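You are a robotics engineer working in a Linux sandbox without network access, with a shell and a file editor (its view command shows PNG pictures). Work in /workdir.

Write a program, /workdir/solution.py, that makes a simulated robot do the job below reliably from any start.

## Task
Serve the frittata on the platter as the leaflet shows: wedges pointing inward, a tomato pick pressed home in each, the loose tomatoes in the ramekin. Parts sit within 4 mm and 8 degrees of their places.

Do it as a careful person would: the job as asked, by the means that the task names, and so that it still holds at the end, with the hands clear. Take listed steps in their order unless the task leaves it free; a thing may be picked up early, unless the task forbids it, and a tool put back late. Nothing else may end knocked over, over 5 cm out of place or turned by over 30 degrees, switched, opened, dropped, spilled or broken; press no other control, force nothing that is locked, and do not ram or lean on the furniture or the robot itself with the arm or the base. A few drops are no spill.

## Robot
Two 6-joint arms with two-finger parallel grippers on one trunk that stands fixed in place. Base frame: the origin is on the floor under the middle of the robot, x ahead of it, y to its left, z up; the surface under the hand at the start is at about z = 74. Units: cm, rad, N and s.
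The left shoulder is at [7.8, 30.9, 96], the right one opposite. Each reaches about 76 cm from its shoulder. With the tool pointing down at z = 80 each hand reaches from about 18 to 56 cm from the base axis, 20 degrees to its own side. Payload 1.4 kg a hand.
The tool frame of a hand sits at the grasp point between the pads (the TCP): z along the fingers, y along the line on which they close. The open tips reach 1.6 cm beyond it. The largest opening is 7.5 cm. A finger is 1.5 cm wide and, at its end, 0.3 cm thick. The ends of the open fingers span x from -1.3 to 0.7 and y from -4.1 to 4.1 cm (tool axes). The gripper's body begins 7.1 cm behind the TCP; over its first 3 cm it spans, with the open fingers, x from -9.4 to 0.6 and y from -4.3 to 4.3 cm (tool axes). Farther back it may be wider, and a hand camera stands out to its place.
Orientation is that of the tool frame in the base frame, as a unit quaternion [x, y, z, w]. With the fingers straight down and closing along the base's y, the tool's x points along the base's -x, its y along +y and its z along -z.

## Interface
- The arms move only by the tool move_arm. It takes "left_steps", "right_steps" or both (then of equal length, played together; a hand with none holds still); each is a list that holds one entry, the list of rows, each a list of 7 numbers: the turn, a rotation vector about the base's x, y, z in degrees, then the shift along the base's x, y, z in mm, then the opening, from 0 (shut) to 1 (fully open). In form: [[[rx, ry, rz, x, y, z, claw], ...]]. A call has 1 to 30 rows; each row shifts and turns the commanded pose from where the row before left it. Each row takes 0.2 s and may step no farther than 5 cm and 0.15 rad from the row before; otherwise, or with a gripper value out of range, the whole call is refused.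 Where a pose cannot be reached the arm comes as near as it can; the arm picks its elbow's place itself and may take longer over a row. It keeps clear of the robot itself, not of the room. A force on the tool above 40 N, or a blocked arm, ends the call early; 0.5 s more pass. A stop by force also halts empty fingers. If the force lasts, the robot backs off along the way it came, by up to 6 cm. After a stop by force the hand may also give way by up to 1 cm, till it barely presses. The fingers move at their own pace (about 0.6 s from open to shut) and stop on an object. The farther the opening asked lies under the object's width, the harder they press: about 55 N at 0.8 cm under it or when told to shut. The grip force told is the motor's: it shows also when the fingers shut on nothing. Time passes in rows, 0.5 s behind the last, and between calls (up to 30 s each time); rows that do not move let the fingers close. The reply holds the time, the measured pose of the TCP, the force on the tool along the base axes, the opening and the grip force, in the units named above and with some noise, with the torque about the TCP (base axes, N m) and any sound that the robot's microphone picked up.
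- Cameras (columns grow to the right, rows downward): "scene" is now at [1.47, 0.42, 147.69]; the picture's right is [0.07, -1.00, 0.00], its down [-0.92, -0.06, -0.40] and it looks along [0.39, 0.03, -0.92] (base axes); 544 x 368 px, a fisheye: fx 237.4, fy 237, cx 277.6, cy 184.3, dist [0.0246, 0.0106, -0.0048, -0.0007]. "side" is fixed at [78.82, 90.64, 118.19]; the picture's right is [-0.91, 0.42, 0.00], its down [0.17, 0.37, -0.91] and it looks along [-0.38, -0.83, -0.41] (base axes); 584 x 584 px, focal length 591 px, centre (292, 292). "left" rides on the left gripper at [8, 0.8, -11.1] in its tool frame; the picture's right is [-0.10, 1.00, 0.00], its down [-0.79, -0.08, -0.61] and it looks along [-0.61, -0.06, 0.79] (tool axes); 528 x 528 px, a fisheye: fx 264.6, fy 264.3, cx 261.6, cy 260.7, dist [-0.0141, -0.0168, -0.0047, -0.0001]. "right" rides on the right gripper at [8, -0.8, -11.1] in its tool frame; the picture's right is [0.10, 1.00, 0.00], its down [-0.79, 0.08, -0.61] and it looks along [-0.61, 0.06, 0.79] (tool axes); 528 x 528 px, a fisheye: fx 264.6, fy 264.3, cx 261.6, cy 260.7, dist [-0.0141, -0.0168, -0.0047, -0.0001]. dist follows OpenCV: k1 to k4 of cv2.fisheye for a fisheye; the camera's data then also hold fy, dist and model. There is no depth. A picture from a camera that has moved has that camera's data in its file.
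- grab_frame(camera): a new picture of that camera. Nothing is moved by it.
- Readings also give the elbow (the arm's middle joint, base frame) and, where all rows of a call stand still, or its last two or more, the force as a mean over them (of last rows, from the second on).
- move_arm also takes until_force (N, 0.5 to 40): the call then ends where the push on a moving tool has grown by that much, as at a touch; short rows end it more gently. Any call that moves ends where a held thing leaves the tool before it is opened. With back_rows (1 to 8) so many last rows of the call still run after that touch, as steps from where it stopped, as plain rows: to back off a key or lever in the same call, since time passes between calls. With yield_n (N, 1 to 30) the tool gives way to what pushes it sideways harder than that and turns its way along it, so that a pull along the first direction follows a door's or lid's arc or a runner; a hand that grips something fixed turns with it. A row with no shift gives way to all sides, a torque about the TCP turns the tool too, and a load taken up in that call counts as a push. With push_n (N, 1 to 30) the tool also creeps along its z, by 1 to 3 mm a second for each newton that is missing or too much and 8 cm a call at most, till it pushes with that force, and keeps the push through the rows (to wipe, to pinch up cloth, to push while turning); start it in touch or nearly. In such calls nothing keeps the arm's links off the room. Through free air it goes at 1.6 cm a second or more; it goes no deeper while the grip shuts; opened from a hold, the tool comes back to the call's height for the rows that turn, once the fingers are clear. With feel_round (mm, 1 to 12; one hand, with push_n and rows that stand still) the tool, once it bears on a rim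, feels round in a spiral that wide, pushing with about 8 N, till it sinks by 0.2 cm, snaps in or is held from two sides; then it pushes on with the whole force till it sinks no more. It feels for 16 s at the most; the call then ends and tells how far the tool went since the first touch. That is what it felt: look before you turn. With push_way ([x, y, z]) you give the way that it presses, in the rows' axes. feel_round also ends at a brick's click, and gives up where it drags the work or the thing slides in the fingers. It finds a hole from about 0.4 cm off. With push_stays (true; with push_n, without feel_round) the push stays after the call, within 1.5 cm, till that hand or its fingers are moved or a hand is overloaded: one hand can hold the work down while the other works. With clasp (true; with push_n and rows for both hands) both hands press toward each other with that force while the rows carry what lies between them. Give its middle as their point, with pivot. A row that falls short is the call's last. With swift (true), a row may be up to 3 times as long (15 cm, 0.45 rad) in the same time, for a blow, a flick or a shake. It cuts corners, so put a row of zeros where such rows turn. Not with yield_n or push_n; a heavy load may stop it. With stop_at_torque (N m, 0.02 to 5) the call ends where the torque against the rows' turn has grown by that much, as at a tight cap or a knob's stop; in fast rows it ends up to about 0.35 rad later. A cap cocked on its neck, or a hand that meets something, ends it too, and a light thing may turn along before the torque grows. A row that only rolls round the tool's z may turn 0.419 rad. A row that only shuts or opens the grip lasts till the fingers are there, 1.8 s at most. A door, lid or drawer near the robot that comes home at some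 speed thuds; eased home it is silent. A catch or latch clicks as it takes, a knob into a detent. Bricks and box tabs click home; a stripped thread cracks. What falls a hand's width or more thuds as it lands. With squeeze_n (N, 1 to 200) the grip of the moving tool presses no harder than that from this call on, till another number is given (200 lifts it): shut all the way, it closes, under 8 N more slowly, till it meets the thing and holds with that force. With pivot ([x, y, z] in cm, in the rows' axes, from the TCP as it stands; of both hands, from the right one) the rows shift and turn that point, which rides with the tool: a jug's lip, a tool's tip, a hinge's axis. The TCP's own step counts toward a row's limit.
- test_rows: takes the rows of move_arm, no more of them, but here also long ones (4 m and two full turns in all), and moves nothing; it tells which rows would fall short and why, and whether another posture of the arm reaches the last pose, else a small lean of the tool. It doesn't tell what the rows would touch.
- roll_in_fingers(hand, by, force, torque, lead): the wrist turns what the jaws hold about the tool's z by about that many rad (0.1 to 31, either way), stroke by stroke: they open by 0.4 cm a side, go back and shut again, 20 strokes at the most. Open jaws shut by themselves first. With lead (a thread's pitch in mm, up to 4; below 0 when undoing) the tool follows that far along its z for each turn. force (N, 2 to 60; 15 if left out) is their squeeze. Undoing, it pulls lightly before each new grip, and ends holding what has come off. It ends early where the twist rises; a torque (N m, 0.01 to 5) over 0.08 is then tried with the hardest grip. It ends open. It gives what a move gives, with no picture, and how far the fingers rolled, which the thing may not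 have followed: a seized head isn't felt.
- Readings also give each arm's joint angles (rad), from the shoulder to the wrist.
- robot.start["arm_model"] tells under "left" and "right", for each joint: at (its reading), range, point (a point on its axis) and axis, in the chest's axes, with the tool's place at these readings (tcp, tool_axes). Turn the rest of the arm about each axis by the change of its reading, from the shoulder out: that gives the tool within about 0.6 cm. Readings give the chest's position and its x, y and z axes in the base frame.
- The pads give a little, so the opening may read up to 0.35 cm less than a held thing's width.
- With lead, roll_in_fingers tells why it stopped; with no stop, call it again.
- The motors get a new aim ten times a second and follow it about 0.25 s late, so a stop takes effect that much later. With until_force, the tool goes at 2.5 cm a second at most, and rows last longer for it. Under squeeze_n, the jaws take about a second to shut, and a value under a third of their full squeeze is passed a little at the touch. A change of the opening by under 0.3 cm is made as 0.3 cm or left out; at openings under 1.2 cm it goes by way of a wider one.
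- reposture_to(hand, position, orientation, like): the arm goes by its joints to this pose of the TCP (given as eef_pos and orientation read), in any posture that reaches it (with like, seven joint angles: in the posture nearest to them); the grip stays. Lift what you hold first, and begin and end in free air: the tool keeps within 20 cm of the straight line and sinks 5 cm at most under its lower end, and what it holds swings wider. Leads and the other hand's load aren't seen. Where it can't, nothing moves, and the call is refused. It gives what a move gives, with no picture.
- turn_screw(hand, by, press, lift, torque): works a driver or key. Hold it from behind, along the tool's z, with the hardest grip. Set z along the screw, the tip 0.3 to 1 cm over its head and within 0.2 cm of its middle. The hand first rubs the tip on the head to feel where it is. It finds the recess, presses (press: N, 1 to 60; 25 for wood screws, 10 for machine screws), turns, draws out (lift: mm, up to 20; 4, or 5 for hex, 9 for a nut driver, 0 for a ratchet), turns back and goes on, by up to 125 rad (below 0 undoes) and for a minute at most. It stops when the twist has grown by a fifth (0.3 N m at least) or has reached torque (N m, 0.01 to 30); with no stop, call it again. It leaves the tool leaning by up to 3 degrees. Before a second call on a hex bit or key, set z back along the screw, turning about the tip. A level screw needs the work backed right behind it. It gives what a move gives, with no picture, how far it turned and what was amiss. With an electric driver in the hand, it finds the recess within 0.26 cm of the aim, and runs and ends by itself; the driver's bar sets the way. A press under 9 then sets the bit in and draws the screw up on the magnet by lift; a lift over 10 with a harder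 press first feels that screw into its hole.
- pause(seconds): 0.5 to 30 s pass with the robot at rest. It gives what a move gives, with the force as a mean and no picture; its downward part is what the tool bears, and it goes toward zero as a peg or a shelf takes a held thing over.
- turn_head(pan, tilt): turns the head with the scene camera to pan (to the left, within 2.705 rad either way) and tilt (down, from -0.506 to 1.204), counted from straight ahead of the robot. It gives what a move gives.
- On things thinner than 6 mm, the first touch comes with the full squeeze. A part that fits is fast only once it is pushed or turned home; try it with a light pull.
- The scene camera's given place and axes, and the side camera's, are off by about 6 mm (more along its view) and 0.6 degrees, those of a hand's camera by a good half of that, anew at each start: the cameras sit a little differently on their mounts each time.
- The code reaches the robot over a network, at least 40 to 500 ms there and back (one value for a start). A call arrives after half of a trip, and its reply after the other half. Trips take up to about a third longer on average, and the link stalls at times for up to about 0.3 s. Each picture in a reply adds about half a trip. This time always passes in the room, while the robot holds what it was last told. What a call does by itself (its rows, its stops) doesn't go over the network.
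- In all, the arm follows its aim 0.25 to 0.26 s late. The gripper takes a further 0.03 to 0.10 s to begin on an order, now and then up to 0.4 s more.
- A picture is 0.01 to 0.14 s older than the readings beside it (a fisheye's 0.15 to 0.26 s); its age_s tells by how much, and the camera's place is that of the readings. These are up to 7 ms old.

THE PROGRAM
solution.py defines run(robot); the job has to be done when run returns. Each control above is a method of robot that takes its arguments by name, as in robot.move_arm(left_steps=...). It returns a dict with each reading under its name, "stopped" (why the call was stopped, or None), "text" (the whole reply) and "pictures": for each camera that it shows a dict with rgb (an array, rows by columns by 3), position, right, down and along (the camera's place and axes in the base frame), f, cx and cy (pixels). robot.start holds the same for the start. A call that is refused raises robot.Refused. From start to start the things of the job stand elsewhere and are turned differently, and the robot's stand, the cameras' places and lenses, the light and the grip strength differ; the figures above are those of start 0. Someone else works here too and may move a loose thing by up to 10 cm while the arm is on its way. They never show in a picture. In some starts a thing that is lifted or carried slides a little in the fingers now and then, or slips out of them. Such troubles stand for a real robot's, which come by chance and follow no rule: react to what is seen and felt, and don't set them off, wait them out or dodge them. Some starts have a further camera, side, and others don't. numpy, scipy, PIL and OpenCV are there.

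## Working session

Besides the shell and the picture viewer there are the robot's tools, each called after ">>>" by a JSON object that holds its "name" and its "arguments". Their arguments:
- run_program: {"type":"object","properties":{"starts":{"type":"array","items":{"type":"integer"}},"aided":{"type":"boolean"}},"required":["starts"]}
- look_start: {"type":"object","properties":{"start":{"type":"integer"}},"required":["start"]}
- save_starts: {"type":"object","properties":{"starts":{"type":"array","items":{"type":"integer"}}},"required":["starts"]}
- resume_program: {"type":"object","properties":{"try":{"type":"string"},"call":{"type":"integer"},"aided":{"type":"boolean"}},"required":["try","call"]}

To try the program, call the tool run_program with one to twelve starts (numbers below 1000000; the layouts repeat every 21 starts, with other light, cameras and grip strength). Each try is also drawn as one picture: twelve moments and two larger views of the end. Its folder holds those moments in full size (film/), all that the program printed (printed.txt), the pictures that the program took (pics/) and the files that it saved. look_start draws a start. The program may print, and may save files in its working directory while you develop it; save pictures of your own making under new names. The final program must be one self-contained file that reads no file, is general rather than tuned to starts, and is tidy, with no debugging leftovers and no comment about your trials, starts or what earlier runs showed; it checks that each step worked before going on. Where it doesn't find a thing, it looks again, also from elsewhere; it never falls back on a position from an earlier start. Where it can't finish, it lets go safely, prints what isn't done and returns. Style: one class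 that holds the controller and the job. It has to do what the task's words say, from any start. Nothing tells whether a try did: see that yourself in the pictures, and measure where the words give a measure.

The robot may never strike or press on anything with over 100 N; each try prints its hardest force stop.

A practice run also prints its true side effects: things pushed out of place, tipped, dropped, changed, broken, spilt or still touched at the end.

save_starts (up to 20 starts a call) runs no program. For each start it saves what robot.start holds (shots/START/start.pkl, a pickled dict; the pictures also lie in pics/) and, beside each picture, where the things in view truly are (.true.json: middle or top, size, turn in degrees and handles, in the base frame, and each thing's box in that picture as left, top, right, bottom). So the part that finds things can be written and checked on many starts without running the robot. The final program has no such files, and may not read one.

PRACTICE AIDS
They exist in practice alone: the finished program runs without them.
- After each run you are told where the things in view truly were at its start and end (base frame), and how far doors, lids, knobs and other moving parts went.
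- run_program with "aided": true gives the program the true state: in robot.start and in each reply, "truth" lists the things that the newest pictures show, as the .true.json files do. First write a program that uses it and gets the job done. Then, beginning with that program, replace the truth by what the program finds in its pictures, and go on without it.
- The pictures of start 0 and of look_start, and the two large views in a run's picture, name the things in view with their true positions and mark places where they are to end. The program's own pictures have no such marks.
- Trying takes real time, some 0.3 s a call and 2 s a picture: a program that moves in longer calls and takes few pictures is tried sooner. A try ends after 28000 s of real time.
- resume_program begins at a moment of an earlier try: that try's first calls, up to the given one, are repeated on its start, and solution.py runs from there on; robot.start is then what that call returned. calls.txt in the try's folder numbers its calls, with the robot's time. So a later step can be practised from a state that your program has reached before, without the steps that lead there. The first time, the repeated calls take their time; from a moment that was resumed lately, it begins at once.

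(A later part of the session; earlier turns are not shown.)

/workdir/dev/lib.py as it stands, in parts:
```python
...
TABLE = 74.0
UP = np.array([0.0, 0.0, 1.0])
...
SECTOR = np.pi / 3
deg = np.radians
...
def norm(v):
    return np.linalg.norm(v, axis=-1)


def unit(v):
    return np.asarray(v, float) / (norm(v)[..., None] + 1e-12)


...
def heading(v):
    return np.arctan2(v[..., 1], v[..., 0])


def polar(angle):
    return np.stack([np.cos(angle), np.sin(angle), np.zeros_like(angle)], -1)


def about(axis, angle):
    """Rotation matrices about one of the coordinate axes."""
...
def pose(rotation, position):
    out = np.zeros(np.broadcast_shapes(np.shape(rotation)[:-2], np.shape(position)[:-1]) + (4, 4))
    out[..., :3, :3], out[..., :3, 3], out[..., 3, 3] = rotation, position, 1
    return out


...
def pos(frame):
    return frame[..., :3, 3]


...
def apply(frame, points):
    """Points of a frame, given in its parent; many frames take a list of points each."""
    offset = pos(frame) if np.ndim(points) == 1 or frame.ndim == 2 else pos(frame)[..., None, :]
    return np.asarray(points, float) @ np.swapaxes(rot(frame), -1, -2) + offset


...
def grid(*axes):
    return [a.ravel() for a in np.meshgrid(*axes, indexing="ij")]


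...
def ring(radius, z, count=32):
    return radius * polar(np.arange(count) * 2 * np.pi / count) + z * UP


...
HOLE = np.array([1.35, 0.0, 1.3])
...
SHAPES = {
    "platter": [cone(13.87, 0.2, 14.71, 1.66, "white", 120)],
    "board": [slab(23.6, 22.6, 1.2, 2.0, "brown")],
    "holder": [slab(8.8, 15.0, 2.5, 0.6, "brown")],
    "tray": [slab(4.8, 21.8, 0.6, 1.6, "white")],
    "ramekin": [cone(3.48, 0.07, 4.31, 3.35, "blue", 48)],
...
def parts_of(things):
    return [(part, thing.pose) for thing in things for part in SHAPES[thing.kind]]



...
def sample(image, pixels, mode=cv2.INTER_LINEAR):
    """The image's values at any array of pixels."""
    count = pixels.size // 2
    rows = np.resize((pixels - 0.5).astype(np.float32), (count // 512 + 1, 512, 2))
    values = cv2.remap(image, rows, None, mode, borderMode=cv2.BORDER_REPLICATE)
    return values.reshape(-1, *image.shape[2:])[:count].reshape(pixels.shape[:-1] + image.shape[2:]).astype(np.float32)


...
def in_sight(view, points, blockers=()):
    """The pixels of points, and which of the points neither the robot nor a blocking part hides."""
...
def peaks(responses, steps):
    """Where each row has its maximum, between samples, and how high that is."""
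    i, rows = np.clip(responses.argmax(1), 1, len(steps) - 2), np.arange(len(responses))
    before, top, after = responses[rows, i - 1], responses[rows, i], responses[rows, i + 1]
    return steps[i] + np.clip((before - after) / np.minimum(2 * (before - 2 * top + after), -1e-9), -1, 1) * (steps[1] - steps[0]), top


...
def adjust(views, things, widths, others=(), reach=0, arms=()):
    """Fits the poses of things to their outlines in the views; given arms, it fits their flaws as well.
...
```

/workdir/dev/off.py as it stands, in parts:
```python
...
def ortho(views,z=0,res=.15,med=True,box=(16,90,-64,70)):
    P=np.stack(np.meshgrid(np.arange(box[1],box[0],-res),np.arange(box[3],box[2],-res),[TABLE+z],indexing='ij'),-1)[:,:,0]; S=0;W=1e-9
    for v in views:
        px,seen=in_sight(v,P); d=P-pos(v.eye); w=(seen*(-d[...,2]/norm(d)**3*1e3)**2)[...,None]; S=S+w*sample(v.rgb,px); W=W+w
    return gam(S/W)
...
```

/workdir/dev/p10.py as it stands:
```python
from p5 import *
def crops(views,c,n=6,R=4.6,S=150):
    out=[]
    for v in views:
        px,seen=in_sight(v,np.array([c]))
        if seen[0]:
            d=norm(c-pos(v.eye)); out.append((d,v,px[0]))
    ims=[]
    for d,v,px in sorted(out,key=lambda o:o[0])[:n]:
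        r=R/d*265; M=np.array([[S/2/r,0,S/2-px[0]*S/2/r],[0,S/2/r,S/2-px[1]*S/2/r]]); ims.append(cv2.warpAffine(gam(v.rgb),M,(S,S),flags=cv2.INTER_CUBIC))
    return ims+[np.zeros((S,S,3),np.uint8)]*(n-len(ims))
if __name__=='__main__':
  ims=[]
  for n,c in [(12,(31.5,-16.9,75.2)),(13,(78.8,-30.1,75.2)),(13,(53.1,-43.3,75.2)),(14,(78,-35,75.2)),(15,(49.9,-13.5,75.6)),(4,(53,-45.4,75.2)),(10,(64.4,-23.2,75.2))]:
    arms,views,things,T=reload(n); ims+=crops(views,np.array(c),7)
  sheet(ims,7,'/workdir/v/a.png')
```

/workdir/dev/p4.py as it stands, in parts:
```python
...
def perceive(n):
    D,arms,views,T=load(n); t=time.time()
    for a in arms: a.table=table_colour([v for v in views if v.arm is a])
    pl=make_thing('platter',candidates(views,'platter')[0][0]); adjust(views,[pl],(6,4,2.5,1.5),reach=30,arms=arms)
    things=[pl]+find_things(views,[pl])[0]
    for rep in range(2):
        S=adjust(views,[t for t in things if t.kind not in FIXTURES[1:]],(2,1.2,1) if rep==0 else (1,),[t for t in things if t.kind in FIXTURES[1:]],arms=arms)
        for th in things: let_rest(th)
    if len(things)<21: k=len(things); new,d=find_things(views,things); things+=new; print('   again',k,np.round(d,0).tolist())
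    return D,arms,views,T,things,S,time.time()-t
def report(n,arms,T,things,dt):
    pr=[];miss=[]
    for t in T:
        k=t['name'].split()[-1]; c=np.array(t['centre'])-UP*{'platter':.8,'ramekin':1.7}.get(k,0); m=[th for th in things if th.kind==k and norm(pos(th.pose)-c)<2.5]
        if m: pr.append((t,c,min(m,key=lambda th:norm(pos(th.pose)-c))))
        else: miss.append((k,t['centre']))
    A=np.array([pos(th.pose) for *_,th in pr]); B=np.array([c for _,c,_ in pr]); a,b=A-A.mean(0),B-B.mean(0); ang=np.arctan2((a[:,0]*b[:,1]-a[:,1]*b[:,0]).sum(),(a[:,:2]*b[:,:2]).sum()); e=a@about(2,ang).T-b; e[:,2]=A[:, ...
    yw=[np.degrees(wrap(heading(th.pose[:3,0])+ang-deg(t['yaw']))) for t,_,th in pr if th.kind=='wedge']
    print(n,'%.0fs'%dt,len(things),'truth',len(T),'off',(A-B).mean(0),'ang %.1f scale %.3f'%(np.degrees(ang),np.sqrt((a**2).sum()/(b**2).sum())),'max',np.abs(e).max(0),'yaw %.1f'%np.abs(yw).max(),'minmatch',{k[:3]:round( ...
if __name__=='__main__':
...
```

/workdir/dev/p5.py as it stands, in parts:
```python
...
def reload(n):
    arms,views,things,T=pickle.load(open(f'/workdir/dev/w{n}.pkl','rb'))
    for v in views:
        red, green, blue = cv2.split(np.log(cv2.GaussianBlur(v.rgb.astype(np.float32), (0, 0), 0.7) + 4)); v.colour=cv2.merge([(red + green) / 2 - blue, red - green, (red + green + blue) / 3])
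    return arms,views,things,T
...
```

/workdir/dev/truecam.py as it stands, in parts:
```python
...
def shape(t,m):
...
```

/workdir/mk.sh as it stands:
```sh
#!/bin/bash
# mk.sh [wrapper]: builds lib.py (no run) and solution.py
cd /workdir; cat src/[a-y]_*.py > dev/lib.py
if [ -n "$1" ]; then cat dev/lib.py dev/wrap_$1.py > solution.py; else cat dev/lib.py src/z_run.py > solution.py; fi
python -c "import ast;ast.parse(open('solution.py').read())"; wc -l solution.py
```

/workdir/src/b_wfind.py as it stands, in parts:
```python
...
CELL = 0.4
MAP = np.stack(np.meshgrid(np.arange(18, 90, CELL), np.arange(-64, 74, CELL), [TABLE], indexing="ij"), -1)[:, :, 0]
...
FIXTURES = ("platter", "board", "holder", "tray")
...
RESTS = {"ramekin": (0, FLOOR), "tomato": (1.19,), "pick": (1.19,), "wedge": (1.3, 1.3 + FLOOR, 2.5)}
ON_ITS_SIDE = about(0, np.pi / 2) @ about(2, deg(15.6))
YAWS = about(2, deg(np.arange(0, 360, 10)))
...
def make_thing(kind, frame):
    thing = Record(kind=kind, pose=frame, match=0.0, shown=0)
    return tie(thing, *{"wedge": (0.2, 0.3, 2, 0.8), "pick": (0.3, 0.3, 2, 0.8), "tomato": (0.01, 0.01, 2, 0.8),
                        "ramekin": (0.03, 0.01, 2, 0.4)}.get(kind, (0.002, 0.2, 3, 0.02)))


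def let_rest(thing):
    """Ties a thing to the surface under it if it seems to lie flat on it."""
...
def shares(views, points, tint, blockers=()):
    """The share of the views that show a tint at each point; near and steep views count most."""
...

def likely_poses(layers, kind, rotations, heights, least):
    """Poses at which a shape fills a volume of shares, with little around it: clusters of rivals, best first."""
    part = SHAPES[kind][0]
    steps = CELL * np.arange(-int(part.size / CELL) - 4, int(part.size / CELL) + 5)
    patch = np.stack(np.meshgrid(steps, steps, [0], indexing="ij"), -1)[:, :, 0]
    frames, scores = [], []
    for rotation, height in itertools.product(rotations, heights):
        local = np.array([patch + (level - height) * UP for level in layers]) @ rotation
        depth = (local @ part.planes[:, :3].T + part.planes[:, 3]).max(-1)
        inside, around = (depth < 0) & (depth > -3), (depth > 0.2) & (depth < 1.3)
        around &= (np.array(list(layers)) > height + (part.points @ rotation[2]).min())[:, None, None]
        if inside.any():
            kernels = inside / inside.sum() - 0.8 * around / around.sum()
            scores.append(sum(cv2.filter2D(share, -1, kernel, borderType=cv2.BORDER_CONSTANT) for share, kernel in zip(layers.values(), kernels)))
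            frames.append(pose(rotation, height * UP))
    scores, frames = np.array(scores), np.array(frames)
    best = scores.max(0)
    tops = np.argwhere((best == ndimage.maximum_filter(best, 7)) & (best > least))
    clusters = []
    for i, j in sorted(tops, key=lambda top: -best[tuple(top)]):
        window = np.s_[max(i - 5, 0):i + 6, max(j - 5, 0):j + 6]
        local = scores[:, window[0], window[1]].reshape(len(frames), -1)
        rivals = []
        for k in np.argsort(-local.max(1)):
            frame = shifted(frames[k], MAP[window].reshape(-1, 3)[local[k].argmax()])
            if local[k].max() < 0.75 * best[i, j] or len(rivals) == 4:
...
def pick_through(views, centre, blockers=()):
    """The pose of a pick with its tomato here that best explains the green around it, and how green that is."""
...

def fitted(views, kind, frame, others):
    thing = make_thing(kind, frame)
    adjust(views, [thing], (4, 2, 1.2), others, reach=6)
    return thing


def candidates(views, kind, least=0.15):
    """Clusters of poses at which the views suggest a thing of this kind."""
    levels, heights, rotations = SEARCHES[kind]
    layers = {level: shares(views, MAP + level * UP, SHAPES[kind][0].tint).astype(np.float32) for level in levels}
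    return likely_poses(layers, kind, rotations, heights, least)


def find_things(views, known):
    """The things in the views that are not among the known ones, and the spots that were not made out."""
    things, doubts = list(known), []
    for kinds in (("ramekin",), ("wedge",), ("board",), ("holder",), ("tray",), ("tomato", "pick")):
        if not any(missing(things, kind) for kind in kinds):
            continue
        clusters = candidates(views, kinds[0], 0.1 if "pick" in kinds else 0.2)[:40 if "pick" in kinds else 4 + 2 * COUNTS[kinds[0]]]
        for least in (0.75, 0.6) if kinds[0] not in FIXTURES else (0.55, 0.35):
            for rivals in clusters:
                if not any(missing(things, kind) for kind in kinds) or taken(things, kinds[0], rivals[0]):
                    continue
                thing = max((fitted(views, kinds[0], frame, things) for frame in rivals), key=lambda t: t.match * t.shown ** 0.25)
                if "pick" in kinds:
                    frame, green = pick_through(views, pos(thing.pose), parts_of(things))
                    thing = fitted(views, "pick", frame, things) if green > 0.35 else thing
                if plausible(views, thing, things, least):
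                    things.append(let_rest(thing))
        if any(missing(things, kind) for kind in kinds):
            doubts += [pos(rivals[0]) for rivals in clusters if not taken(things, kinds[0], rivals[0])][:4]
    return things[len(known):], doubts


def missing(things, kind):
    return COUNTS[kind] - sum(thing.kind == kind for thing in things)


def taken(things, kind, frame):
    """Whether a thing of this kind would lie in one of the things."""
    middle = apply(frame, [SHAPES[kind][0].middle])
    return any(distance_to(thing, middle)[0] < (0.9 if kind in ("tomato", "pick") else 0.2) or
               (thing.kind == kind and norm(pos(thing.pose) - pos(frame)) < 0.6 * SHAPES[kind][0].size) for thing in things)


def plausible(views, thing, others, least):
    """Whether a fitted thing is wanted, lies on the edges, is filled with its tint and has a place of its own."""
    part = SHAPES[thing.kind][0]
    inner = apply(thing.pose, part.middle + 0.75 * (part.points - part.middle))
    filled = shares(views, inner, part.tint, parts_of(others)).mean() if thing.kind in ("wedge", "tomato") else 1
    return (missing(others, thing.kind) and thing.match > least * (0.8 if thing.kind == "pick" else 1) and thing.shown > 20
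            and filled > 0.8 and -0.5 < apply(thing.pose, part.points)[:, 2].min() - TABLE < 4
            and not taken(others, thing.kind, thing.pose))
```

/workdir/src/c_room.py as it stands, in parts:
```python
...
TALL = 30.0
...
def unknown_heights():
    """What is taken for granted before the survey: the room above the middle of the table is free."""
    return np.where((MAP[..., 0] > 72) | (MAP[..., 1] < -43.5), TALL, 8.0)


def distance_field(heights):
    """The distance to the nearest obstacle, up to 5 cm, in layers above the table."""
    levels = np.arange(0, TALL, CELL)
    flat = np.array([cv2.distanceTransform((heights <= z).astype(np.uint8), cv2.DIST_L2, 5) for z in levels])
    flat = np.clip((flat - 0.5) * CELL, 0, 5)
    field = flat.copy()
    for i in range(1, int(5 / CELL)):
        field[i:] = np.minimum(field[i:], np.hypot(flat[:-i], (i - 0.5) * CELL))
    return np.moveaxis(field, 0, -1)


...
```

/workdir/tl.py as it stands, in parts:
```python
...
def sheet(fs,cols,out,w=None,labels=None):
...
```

```bash
cd /workdir; python - <<'E'
p='src/b_wfind.py'; s=open(p).read()
a=s.index('def fitted('); b=s.index('def candidates(')
s=s[:a]+'''def fitted(views, kind, frames, others):
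    """The thing that fits the views best, from these first guesses at its pose."""
    rivals = []
    for frame in frames:
        rivals.append(make_thing(kind, frame))
        if kind in FIXTURES:
            adjust(views, rivals[-1:], (6, 4), others, reach=24)
        adjust(views, rivals[-1:], (4, 2, 1.2), others, reach=6)
        if rivals[-1].match > 0.8:
            break
    return max(rivals, key=lambda thing: thing.match * thing.shown ** 0.25)


'''+s[b:]
a=s.index('def find_things('); b=s.index('def missing(')
s=s[:a]+'''def find_things(views, known):
    """The things in the views that are not among the known ones."""
    things = list(known)
    for kinds in (("ramekin",), ("wedge",), ("board",), ("holder",), ("tray",), ("tomato", "pick")):
        clusters = candidates(views, kinds[0]) if any(missing(things, kind) for kind in kinds) else []
        for rivals in clusters[:40]:
            if any(missing(things, kind) for kind in kinds) and not taken(things, kinds[0], rivals[0]):
                thing = fitted(views, kinds[0], rivals, things)
                if "pick" in kinds:
                    frame, green = pick_through(views, pos(thing.pose), parts_of(things))
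                    thing = fitted(views, "pick", [frame], things) if green > 0.35 else thing
                if missing(things, thing.kind) and plausible(views, thing, things):
                    things.append(let_rest(thing))
    return things[len(known):]


'''+s[b:]
a=s.index('def plausible(')
s=s[:a]+'''def plausible(views, thing, others):
    """Whether a fitted thing lies on the edges, is filled with its tint and has a place of its own."""
    part = SHAPES[thing.kind][0]
    inner = apply(thing.pose, part.middle + 0.75 * (part.points - part.middle))
    filled = shares(views, inner, part.tint, parts_of(others)).mean() if thing.kind in ("wedge", "tomato") else 1
    return (thing.match > LEAST_MATCH.get(thing.kind, 0.5) and thing.shown > 20 and filled > 0.55
            and -0.5 < apply(thing.pose, part.points)[:, 2].min() - TABLE < 4 and not taken(others, thing.kind, thing.pose))
'''
s=s.replace('def candidates(views, kind, least=0.15):','def candidates(views, kind):').replace('return likely_poses(layers, kind, rotations, heights, least)','return likely_poses(layers, kind, rotations, heights)')
s=s.replace('def likely_poses(layers, kind, rotations, heights, least):','def likely_poses(layers, kind, rotations, heights):').replace('(best > least)','(best > 0.1)')
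s=s.replace('ON_ITS_SIDE = about','LEAST_MATCH = {"wedge": 0.72, "tomato": 0.7, "ramekin": 0.65}\nON_ITS_SIDE = about')
open(p,'w').write(s)
p='dev/p4.py'; s=open(p).read()
s=s.replace("things=[pl]+find_things(views,[pl])[0]","things=[pl]+find_things(views,[pl])")
s=s.replace("new,d=find_things(views,things); things+=new; print('   again',k,np.round(d,0).tolist())","things+=find_things(views,things); print('   again',k)")
s=s.replace("    if len(things)<21:","    adjust(views,[t for t in things if t.kind in FIXTURES[1:]],(3,2,1.2),[t for t in things if t.kind not in FIXTURES[1:]],reach=6)\n    if len(things)<21:")
open(p,'w').write(s)
E
./mk.sh survey; cd dev; (OMP_NUM_THREADS=1 python p4.py 0 1 2 3 4 5 6 7 8 9 > /tmp/a.txt 2>&1 &  OMP_NUM_THREADS=1 python p4.py 10 11 12 13 14 15 16 17 18 19 > /tmp/b.txt 2>&1; wait); cat /tmp/a.txt /tmp/b.txt | sed 's/minmatch//; s/truth 16//; s/[{}'"'"']//g'
cat > p12.py <<'E'
from p10 import *
ims=[]
for n,c in [(14,(38.8,38,75.4)),(16,(54.3,40,75.4)),(14,(52.6,26.1,77))]:
    arms,views,things,T=reload(n); ims+=crops(views,np.array(c),6,R=6,S=250)
ims+=crops(views,pos(things[0].pose),6,R=15,S=250)
sheet(ims,6,'/workdir/v/a.png')
E
python p12.py
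```

```text
947 solution.py
0 21s 21  off [ 0.05 -0.44 -0.  ] ang 0.1 scale 1.005 max [0.15 0.31 0.06] yaw 0.5  pla: 0.83, boa: 0.92, hol: 0.77, tra: 0.74, ram: 0.88, tom: 0.98, wed: 0.83, pic: 0.75 
1 23s 21  off [ 0.03  0.07 -0.01] ang -0.1 scale 1.003 max [0.17 0.17 0.19] yaw 0.7  pla: 0.87, boa: 0.93, hol: 0.77, tra: 0.71, ram: 0.94, tom: 0.69, wed: 0.76, pic: 0.76 
2 21s 21  off [-0.02  0.12  0.01] ang 0.2 scale 1.004 max [0.16 0.22 0.24] yaw 0.5  pla: 0.88, boa: 0.88, hol: 0.78, tra: 0.82, ram: 0.94, tom: 0.89, wed: 0.84, pic: 0.69 
3 26s 21  off [-0.05 -0.17 -0.01] ang -0.0 scale 1.004 max [0.18 0.19 0.08] yaw 0.5  pla: 0.89, boa: 0.87, hol: 0.77, tra: 0.71, ram: 0.89, tom: 1.0, wed: 0.79, pic: 0.74 
   again 15
4 40s 21  off [ 0.23  0.66 -0.05] ang -0.2 scale 1.005 max [0.15 0.29 0.26] yaw 0.7  pla: 0.84, boa: 0.8, hol: 0.77, tra: 0.78, ram: 0.94, tom: 0.96, wed: 0.72, pic: 0.75 
   again 20
5 35s 21 truth 17 off [-0.03  0.16 -0.02] ang 0.2 scale 1.004 max [0.19 0.27 0.23] yaw 0.5  pla: 0.91, boa: 0.95, hol: 0.73, tra: 0.75, ram: 0.95, tom: 0.73, wed: 0.8, pic: 0.81 
   again 16
6 37s 21  off [ 0.2   0.06 -0.  ] ang -0.3 scale 1.003 max [0.17 0.22 0.1 ] yaw 0.5  pla: 0.84, boa: 0.86, hol: 0.89, tra: 0.75, ram: 0.91, tom: 0.65, wed: 0.83, pic: 0.57 
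   again 20
7 36s 21  off [ 0.09  0.16 -0.02] ang 0.1 scale 1.005 max [0.16 0.22 0.12] yaw 0.6  pla: 0.83, boa: 0.89, hol: 0.72, tra: 0.71, ram: 0.95, tom: 0.99, wed: 0.8, pic: 0.75 
8 21s 21 truth 17 off [ 0.07  0.3  -0.01] ang 0.2 scale 1.004 max [0.14 0.22 0.05] yaw 0.3  pla: 0.86, boa: 0.94, hol: 0.73, tra: 0.72, ram: 0.85, tom: 0.96, wed: 0.83, pic: 0.78 
   again 20
9 38s 21  off [-0.22  0.05 -0.01] ang 0.2 scale 1.005 max [0.18 0.26 0.17] yaw 0.5  pla: 0.8, boa: 0.91, hol: 0.74, tra: 0.75, ram: 0.89, tom: 0.93, wed: 0.78, pic: 0.78 
   again 12
10 63s 21  off [ 0.17 -0.28 -0.01] ang 0.1 scale 1.002 max [0.18 0.14 0.13] yaw 0.9  pla: 0.83, boa: 0.81, hol: 0.68, tra: 0.75, ram: 0.71, tom: 0.98, wed: 0.82, pic: 0.8 
11 22s 21  off [ 0.03  0.12 -0.  ] ang -0.0 scale 1.006 max [0.23 0.33 0.06] yaw 1.1  pla: 0.84, boa: 0.94, hol: 0.7, tra: 0.69, ram: 0.89, tom: 0.99, wed: 0.87, pic: 0.81 
12 22s 21  off [ 0.03 -0.1  -0.03] ang 0.4 scale 1.003 max [0.15 0.16 0.21] yaw 1.0  pla: 0.89, boa: 0.9, hol: 0.75, tra: 0.79, ram: 0.93, tom: 0.72, wed: 0.84, pic: 0.77 
   again 16
13 44s 21  off [-0.02  0.06 -0.02] ang -0.2 scale 1.004 max [0.11 0.29 0.15] yaw 0.2  pla: 0.83, boa: 0.8, hol: 0.71, tra: 0.77, ram: 0.85, tom: 0.62, wed: 0.75, pic: 0.67 
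14 23s 21  off [0.06 0.06 0.01] ang -0.1 scale 1.003 max [0.14 0.17 0.22] yaw 0.5  pla: 0.9, boa: 0.88, hol: 0.76, tra: 0.76, ram: 0.9, tom: 0.98, wed: 0.85, pic: 0.74 
   again 18
15 34s 20  off [ 0.08 -0.03 -0.03] ang -0.1 scale 1.005 max [0.06 0.26 0.18] yaw 0.6  pla: 0.87, boa: 0.94, hol: 0.75, tra: 0.76, ram: 0.89, tom: 0.63, wed: 0.88, pic: 0.74 
16 24s 21  off [ 0.02  0.26 -0.01] ang -0.1 scale 1.003 max [0.14 0.22 0.05] yaw 0.6  pla: 0.87, boa: 0.87, hol: 0.79, tra: 0.82, ram: 0.91, tom: 0.75, wed: 0.86, pic: 0.74 
17 21s 21  off [ 0.06 -0.23 -0.01] ang -0.0 scale 1.006 max [0.16 0.29 0.1 ] yaw 0.4  pla: 0.85, boa: 0.94, hol: 0.76, tra: 0.81, ram: 0.88, tom: 0.99, wed: 0.86, pic: 0.77 
18 21s 21  off [ 0.12  0.39 -0.01] ang 0.5 scale 1.006 max [0.14 0.36 0.06] yaw 0.5  pla: 0.89, boa: 0.95, hol: 0.77, tra: 0.73, ram: 0.9, tom: 0.97, wed: 0.85, pic: 0.73 
   again 16
19 38s 21  off [0.07 0.5  0.  ] ang 0.1 scale 1.006 max [0.17 0.28 0.08] yaw 0.5  pla: 0.75, boa: 0.91, hol: 0.7, tra: 0.74, ram: 0.95, tom: 0.81, wed: 0.84, pic: 0.81 
```

View /workdir/v/a.png

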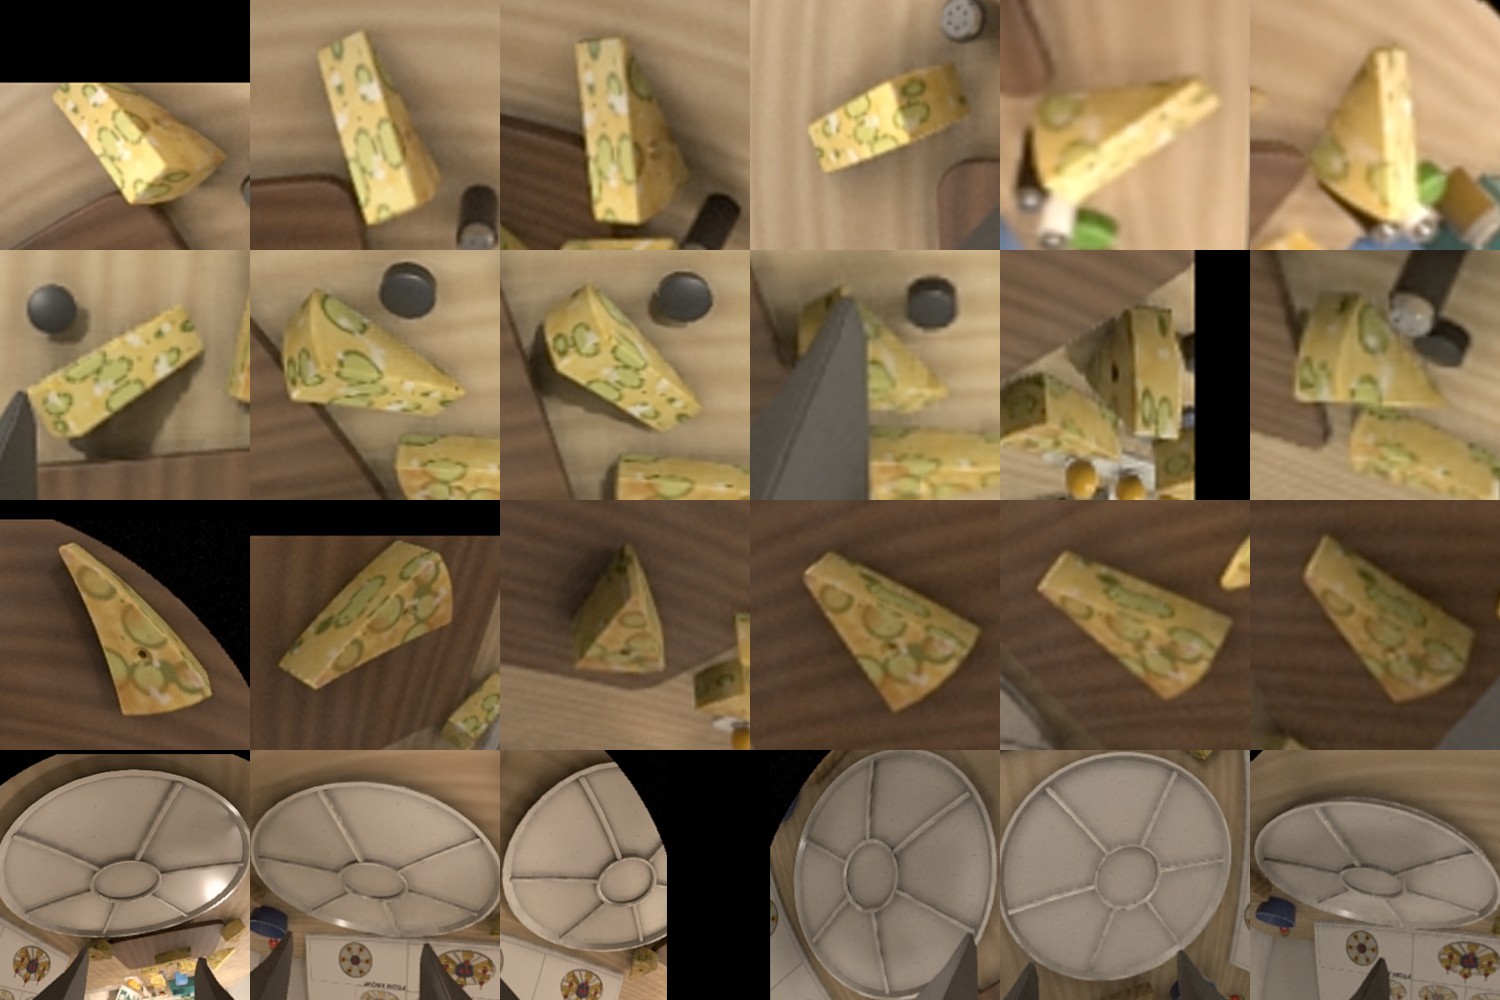

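```bash
cd /workdir/dev; cat > p9.py <<'E'
from p5 import *
def rib(views,pl,others,z,w):
    ang=deg(np.arange(-30,30,.5)); sect,r=grid(np.arange(6)*SECTOR,np.arange(6,13.1,1.))
    a=ang[:,None]+sect; mid=r[:,None]*polar(a)+z*UP; side=w*polar(a+np.pi/2); P=apply(pl.pose,np.array([mid,mid+side,mid-side]))
    out=[]
    for v in views:
        px,seen=in_sight(v,P,parts_of(others)); b=sample(v.colour,px)[...,2]; ok=seen.all(0)
        out.append((np.clip(2*b[0]-b[1]-b[2],-.4,.4)*ok).sum(1))
    return ang,np.array(out)
D=[reload(n) for n in (0,2,4,6,8,10,13,15,19)]
for z in (.6,.75,.9,1.05):
  for w in (.35,.45,.6):
    e=[];S=[];tot=[]
    for arms,views,things,T in D:
        ang,R=rib(views,things[0],things[1:],z,w); good=R.max(1)>2
        pk,top=peaks(R[good],ang); pa=peaks(R.sum(0)[None],ang)[0][0]; e+=list(pk-pa); S+=list(top); tot.append(np.degrees(pa+heading(things[0].pose[:3,0])))
    e=np.degrees(e); print(z,w,len(e),'med|e| %.2f p90 %.2f top %.1f'%(np.median(abs(e)),np.percentile(abs(e),90),np.median(S)),np.round(tot,1))
E
OMP_NUM_THREADS=1 python p9.py
```

```text
0.6 0.35 71 med|e| 7.54 p90 11.46 top 2.8 [-6.7  5.3  4.9 -6.9  6.1 -7.4 -6.7 -7.3  6.1]
0.6 0.45 101 med|e| 8.46 p90 12.44 top 3.0 [-6.6 -6.9 -7.1 -6.9  6.4 -7.5 -6.7 -6.9  6.2]
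0.6 0.6 116 med|e| 7.89 p90 13.54 top 3.6 [-6.9 -7.2 -7.3 -7.1  6.9 -7.4 -6.9 -7.   6.5]
0.75 0.35 71 med|e| 7.43 p90 9.89 top 3.1 [-5.5 -6.2 -7.1 -6.   5.3 -6.4 -6.3 -6.  -6.2]
0.75 0.45 99 med|e| 8.48 p90 11.37 top 3.4 [-5.7 -6.5 -7.1 -6.3  5.6 -6.6 -6.3 -6.1 -6.2]
0.75 0.6 123 med|e| 8.96 p90 12.76 top 3.8 [-6.3 -6.9 -7.3 -6.6 -6.8 -7.  -6.6 -6.5 -7. ]
0.9 0.35 70 med|e| 7.12 p90 10.30 top 3.4 [-6.2 -6.8  0.4 -6.5 -6.5 -6.7 -6.6 -6.7  0.5]
0.9 0.45 89 med|e| 7.77 p90 11.89 top 3.6 [-6.4 -7.  -7.9 -6.8 -6.8 -7.  -6.7 -7.   0.8]
0.9 0.6 122 med|e| 8.74 p90 14.04 top 3.5 [-6.9 -7.8 -8.2 -7.2 -7.3 -7.9 -7.2 -7.5 -8.4]
1.05 0.35 123 med|e| 0.19 p90 0.47 top 6.2 [ 0.1  0.1  0.3  0.5 -0.   0.2  0.4  0.3  0.1]
1.05 0.45 123 med|e| 0.23 p90 0.67 top 6.3 [0.2 0.1 0.3 0.5 0.1 0.2 0.4 0.3 0.1]
1.05 0.6 125 med|e| 0.44 p90 7.56 top 5.2 [0.3 0.2 0.3 0.6 0.3 0.4 0.6 0.3 0.2]
```

```bash
cd /workdir/dev; sed -i 's/for z in (.6,.75,.9,1.05)/for z in (1.05,1.12,1.2,1.28,1.4)/; s/for w in (.35,.45,.6)/for w in (.27,.35,.42)/' p9.py; OMP_NUM_THREADS=1 python p9.py
```

```text
1.05 0.27 119 med|e| 0.16 p90 0.40 top 4.9 [ 0.1  0.1  0.3  0.5 -0.   0.2  0.4  0.2  0.1]
1.05 0.35 123 med|e| 0.19 p90 0.47 top 6.2 [ 0.1  0.1  0.3  0.5 -0.   0.2  0.4  0.3  0.1]
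1.05 0.42 122 med|e| 0.22 p90 0.56 top 6.5 [0.2 0.1 0.3 0.5 0.1 0.2 0.4 0.3 0.1]
1.12 0.27 124 med|e| 0.11 p90 0.33 top 6.0 [ 0.1  0.   0.2  0.5 -0.   0.1  0.3  0.2  0. ]
1.12 0.35 127 med|e| 0.13 p90 0.35 top 8.0 [ 0.1  0.   0.2  0.5 -0.   0.1  0.3  0.2  0. ]
1.12 0.42 128 med|e| 0.16 p90 0.41 top 9.0 [0.2 0.1 0.2 0.5 0.  0.1 0.3 0.3 0. ]
1.2 0.27 125 med|e| 0.08 p90 0.33 top 5.9 [ 0.1  0.   0.2  0.4 -0.1  0.   0.3  0.2 -0.1]
1.2 0.35 130 med|e| 0.08 p90 0.31 top 8.4 [ 0.1  0.   0.2  0.4 -0.1  0.   0.3  0.2 -0.1]
1.2 0.42 134 med|e| 0.11 p90 0.32 top 9.5 [ 0.1  0.   0.2  0.5 -0.   0.1  0.3  0.2 -0.1]
1.28 0.27 124 med|e| 0.14 p90 0.49 top 5.5 [ 0.1 -0.   0.1  0.3 -0.1 -0.1  0.2  0.1 -0.2]
1.28 0.35 135 med|e| 0.11 p90 0.44 top 7.5 [ 0.1 -0.   0.1  0.4 -0.1 -0.1  0.2  0.1 -0.2]
1.28 0.42 139 med|e| 0.10 p90 0.44 top 8.7 [ 0.   0.   0.2  0.4 -0.1 -0.   0.2  0.1 -0.2]
1.4 0.27 120 med|e| 0.35 p90 1.13 top 4.1 [-0.  -0.1 -0.   0.2 -0.2 -0.2  0.1 -0.1 -0.4]
1.4 0.35 132 med|e| 0.26 p90 0.94 top 5.6 [-0.  -0.1  0.   0.2 -0.2 -0.2  0.  -0.  -0.4]
1.4 0.42 138 med|e| 0.22 p90 0.91 top 7.0 [-0.  -0.   0.1  0.2 -0.2 -0.2  0.1 -0.  -0.4]
```

```bash
cd /workdir; cat >> src/b_wfind.py <<'E'


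def align_ribs(views, platter, others):
    """Turns the model of the platter onto its ribs, which show as light strips between dark lines."""
    turns = deg(np.arange(-31, 31.1, 0.5))
    rib, radius = grid(np.arange(6) * SECTOR, np.arange(6.0, 13.5))
    tops, aside = radius[:, None] * polar(turns[:, None] + rib) + 1.2 * UP, 0.4 * polar(turns[:, None] + rib + np.pi / 2)
    contrast = 0
    for view in views:
        pixels, seen = in_sight(view, apply(platter.pose, np.array([tops, tops + aside, tops - aside])), parts_of(others))
        middle, left, right = sample(view.colour, pixels)[..., 2]
        contrast += (np.clip(2 * np.minimum(middle - left, middle - right), -0.1, 0.4) * seen.all(0)).sum(1)
    (found,), (strength,) = peaks(contrast[None], turns)
    if strength > 2:
        platter.pose = platter.pose @ pose(about(2, found), np.zeros(3))


def hole_depth(views, wedge, others):
    """How much darker than its surroundings the spot of the hole is on the wedge's top; 0 if no view shows it."""
    spots = HOLE + np.vstack([[0, 0, 0], ring(0.13, 0, 6)])[:, None] + np.vstack([[0, 0, 0], ring(0.55, 0, 8)])
    total, weights = 0, 0.02
    for view in views:
        pixels, seen = in_sight(view, apply(wedge.pose, spots), parts_of(others))
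        light, away = sample(view.colour, pixels)[..., 2], pos(view.eye) - apply(wedge.pose, HOLE)
        weight = seen.all() * max(unit(away) @ wedge.pose[:3, 2] - 0.25, 0) * (20 / norm(away)) ** 2
        total, weights = total + weight * (np.percentile(light[:, 1:], 25, axis=1) - light[:, 0]).max(), weights + weight
    return total / weights
E
python - <<'E'
p='/workdir/src/c_room.py'; s=open(p).read()
s=s.replace('''def distance_field(''','''def map_heights(views, things):
    """The height of whatever else stands on the table: up to where no view sees bare wood through it."""
    heights, left = np.zeros(MAP.shape[:2]), np.ones(MAP.shape[:2], bool)
    for part, frame in parts_of(things):
        corners = (apply(frame, part.points) - MAP[0, 0])[:, 1::-1] / CELL
        left &= cv2.fillConvexPoly(np.zeros(left.shape), cv2.convexHull(np.int32(corners.round())), 1) == 0
    left = ndimage.binary_erosion(left, iterations=2, border_value=1)
    for level in np.r_[0.6:8:0.8, 9:TALL:2]:
        points, covered, wood, clear = MAP[left] + level * UP, 0, 0, 0
        for view in views:
            pixels, shown = in_sight(view, points)
            seen = in_sight(view, points, parts_of(t for t in things if t.kind in ("ramekin", "wedge")))[1]
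            yellow, red, light = (sample(view.colour, pixels) - view.arm.table).T
            bare = (yellow > -0.09) & (yellow < 0.2 + np.maximum(red, 0)) & (red > -0.05) & (red < 0.25) & (light > -1.3)
            covered, clear, wood = covered + shown, clear + seen, wood + seen * bare
        left[left] = np.where(covered > 1, wood < 0.2 * clear, unknown_heights()[left] > level)
        left = ndimage.binary_opening(left, np.ones((3, 3)))
        heights[left] = level + (1 if level < 8 else 2)
    return heights


def distance_field(''')
open(p,'w').write(s)
E
./mk.sh survey; cd dev; cat > p9.py <<'E'
from p5 import *
ims=[]
for n in (0,6,14,16,19,4):
    arms,views,things,T=reload(n); pl=things[0]
    r=np.arange(3,5,.04); P=apply(pl.pose,r[:,None,None]*polar(np.arange(0,6.28,.1))+1.2*UP); prof=0;W=0
    for v in views:
        px,seen=in_sight(v,P); w=seen.all(0)*(pos(v.eye)[2]-75)/norm(pos(v.eye)-pos(pl.pose))**3; prof=prof+(sample(v.colour,px)[...,2]*w).sum(1); W+=w.sum()
    if n==0: print(np.c_[r,prof/W][8:36:1].T)
    align_ribs(views,pl,things[1:]); flip=pose(about(0,np.pi),np.zeros(3))
    print(n,'%.2f'%np.degrees(heading(pl.pose[:3,0])),[(round(float(hole_depth(views,w,[t for t in things if t is not w])),2),round(float(hole_depth(views,Record(pose=w.pose@flip),[t for t in things if t is not w])),2)) for w in things if w.kind=='wedge'])
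    t=time.time(); H=map_heights(views,things); print(time.time()-t)
    im=ortho(views,1,.2,box=(18,90,-64,74)); h=cv2.resize(H[::-1,::-1],im.shape[1::-1],interpolation=0); col=cv2.applyColorMap(np.uint8(np.clip(h/16,0,1)*255),cv2.COLORMAP_JET); im[h>0]=(im[h>0]*.5+col[h>0]*.5); ims.append(im)
sheet(ims,2,'/workdir/v/a.png')
E
OMP_NUM_THREADS=1 python p9.py
```

```text
995 solution.py
[[3.32 3.36 3.4  3.44 3.48 3.52 3.56 3.6  3.64 3.68 3.72 3.76 3.8  3.84 3.88 3.92 3.96 4.   4.04 4.08 4.12 4.16 4.2  4.24 4.28 4.32 4.36 4.4 ]
 [4.6  4.59 4.58 4.58 4.59 4.6  4.61 4.63 4.65 4.68 4.7  4.72 4.74 4.75 4.75 4.75 4.74 4.72 4.7  4.68 4.67 4.65 4.63 4.62 4.62 4.61 4.61 4.62]]
0 0.08 [(0.85, 0.0), (1.06, 0.0), (1.09, 0.0), (0.37, 0.0), (0.88, 0.0), (0.47, 0.0)]
2.8470401763916016
6 0.46 [(0.52, 0.0), (0.65, 0.0), (0.08, 0.0), (1.14, 0.0), (0.98, 0.0), (0.75, 0.0)]
2.4026718139648438
14 0.33 [(0.67, 0.0), (0.64, 0.0), (-0.12, 0.09), (0.88, 0.0), (0.32, 0.0), (1.09, 0.0)]
2.3117175102233887
16 0.14 [(1.38, 0.0), (0.33, 0.0), (0.57, 0.0), (0.01, 0.0), (-0.13, 0.14), (0.18, 0.0)]
2.669710159301758
19 0.07 [(0.71, 0.0), (0.09, 0.0), (0.32, 0.0), (0.25, 0.0), (0.4, 0.0), (0.81, 0.0)]
3.153702974319458
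4 0.23 [(1.38, 0.0), (1.03, 0.0), (0.58, 0.0), (0.02, 0.0), (0.37, 0.0), (-0.09, 0.0)]
2.3821990489959717
```

View /workdir/v/a.png

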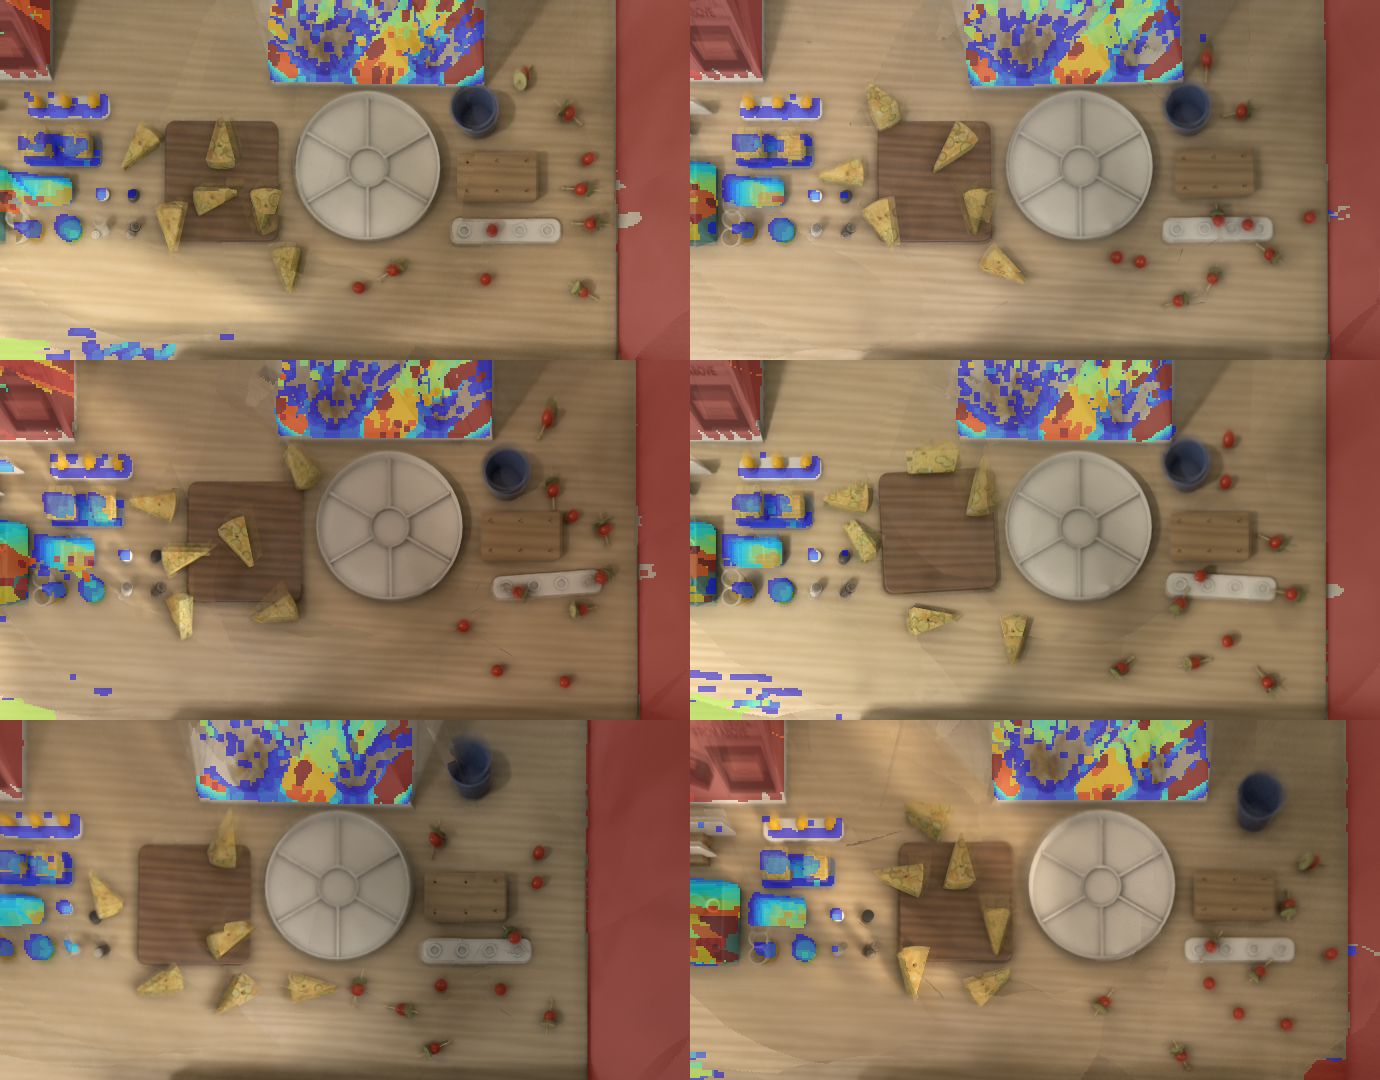

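```bash
cd /workdir; python - <<'E'
p='/workdir/src/c_room.py'; s=open(p).read()
a=s.index('def map_heights('); b=s.index('def distance_field(')
s=s[:a]+'''def map_heights(views, things):
    """The height of whatever else stands on the table: up to where half of the views see bare wood through it."""
    heights, left = np.zeros(MAP.shape[:2]), np.ones(MAP.shape[:2], bool)
    for part, frame in parts_of(things):
        corners = (apply(frame, part.points) - MAP[0, 0])[:, 1::-1] / CELL
        left &= cv2.fillConvexPoly(np.zeros(left.shape), cv2.convexHull(np.int32(corners.round())), 1) == 0
    left = ndimage.binary_erosion(left, iterations=2, border_value=1)
    blockers = parts_of(thing for thing in things if thing.kind in ("ramekin", "wedge"))
    for level in np.r_[0.8:8:0.8, 9:TALL:2]:
        points, covered, total, weights = MAP[left] + level * UP, 0, 0, 1e-4
        for view in views:
            pixels, seen = in_sight(view, points, blockers)
            yellow, red, light = (sample(view.colour, pixels) - view.arm.table).T
            strange = np.max([-yellow / 0.14, -red / 0.07, (yellow - np.maximum(red, 0)) / 0.2, red / 0.35, -light / 1.3], 0)
            weight = seen / norm(points - pos(view.eye))
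            total, weights = total + weight * np.clip(2 * strange - 1.3, 0, 1), weights + weight
            covered += in_sight(view, points)[1]
        left[left] = np.where(covered > 1, total > 0.6 * weights, unknown_heights()[left] > level)
        left = ndimage.binary_opening(left, np.ones((2, 2)))
        heights[left] = level + (0.8 if level < 8 else 2)
    return heights


'''+s[b:]
open(p,'w').write(s)
E
./mk.sh survey; cd dev; sed -i '/r=np.arange(3,5/,/print(n,/d' p9.py;  OMP_NUM_THREADS=1 python p9.py
```

```text
997 solution.py
3.8639373779296875
3.4185595512390137
3.4442036151885986
3.2041311264038086
3.983229637145996
3.0639102458953857
```

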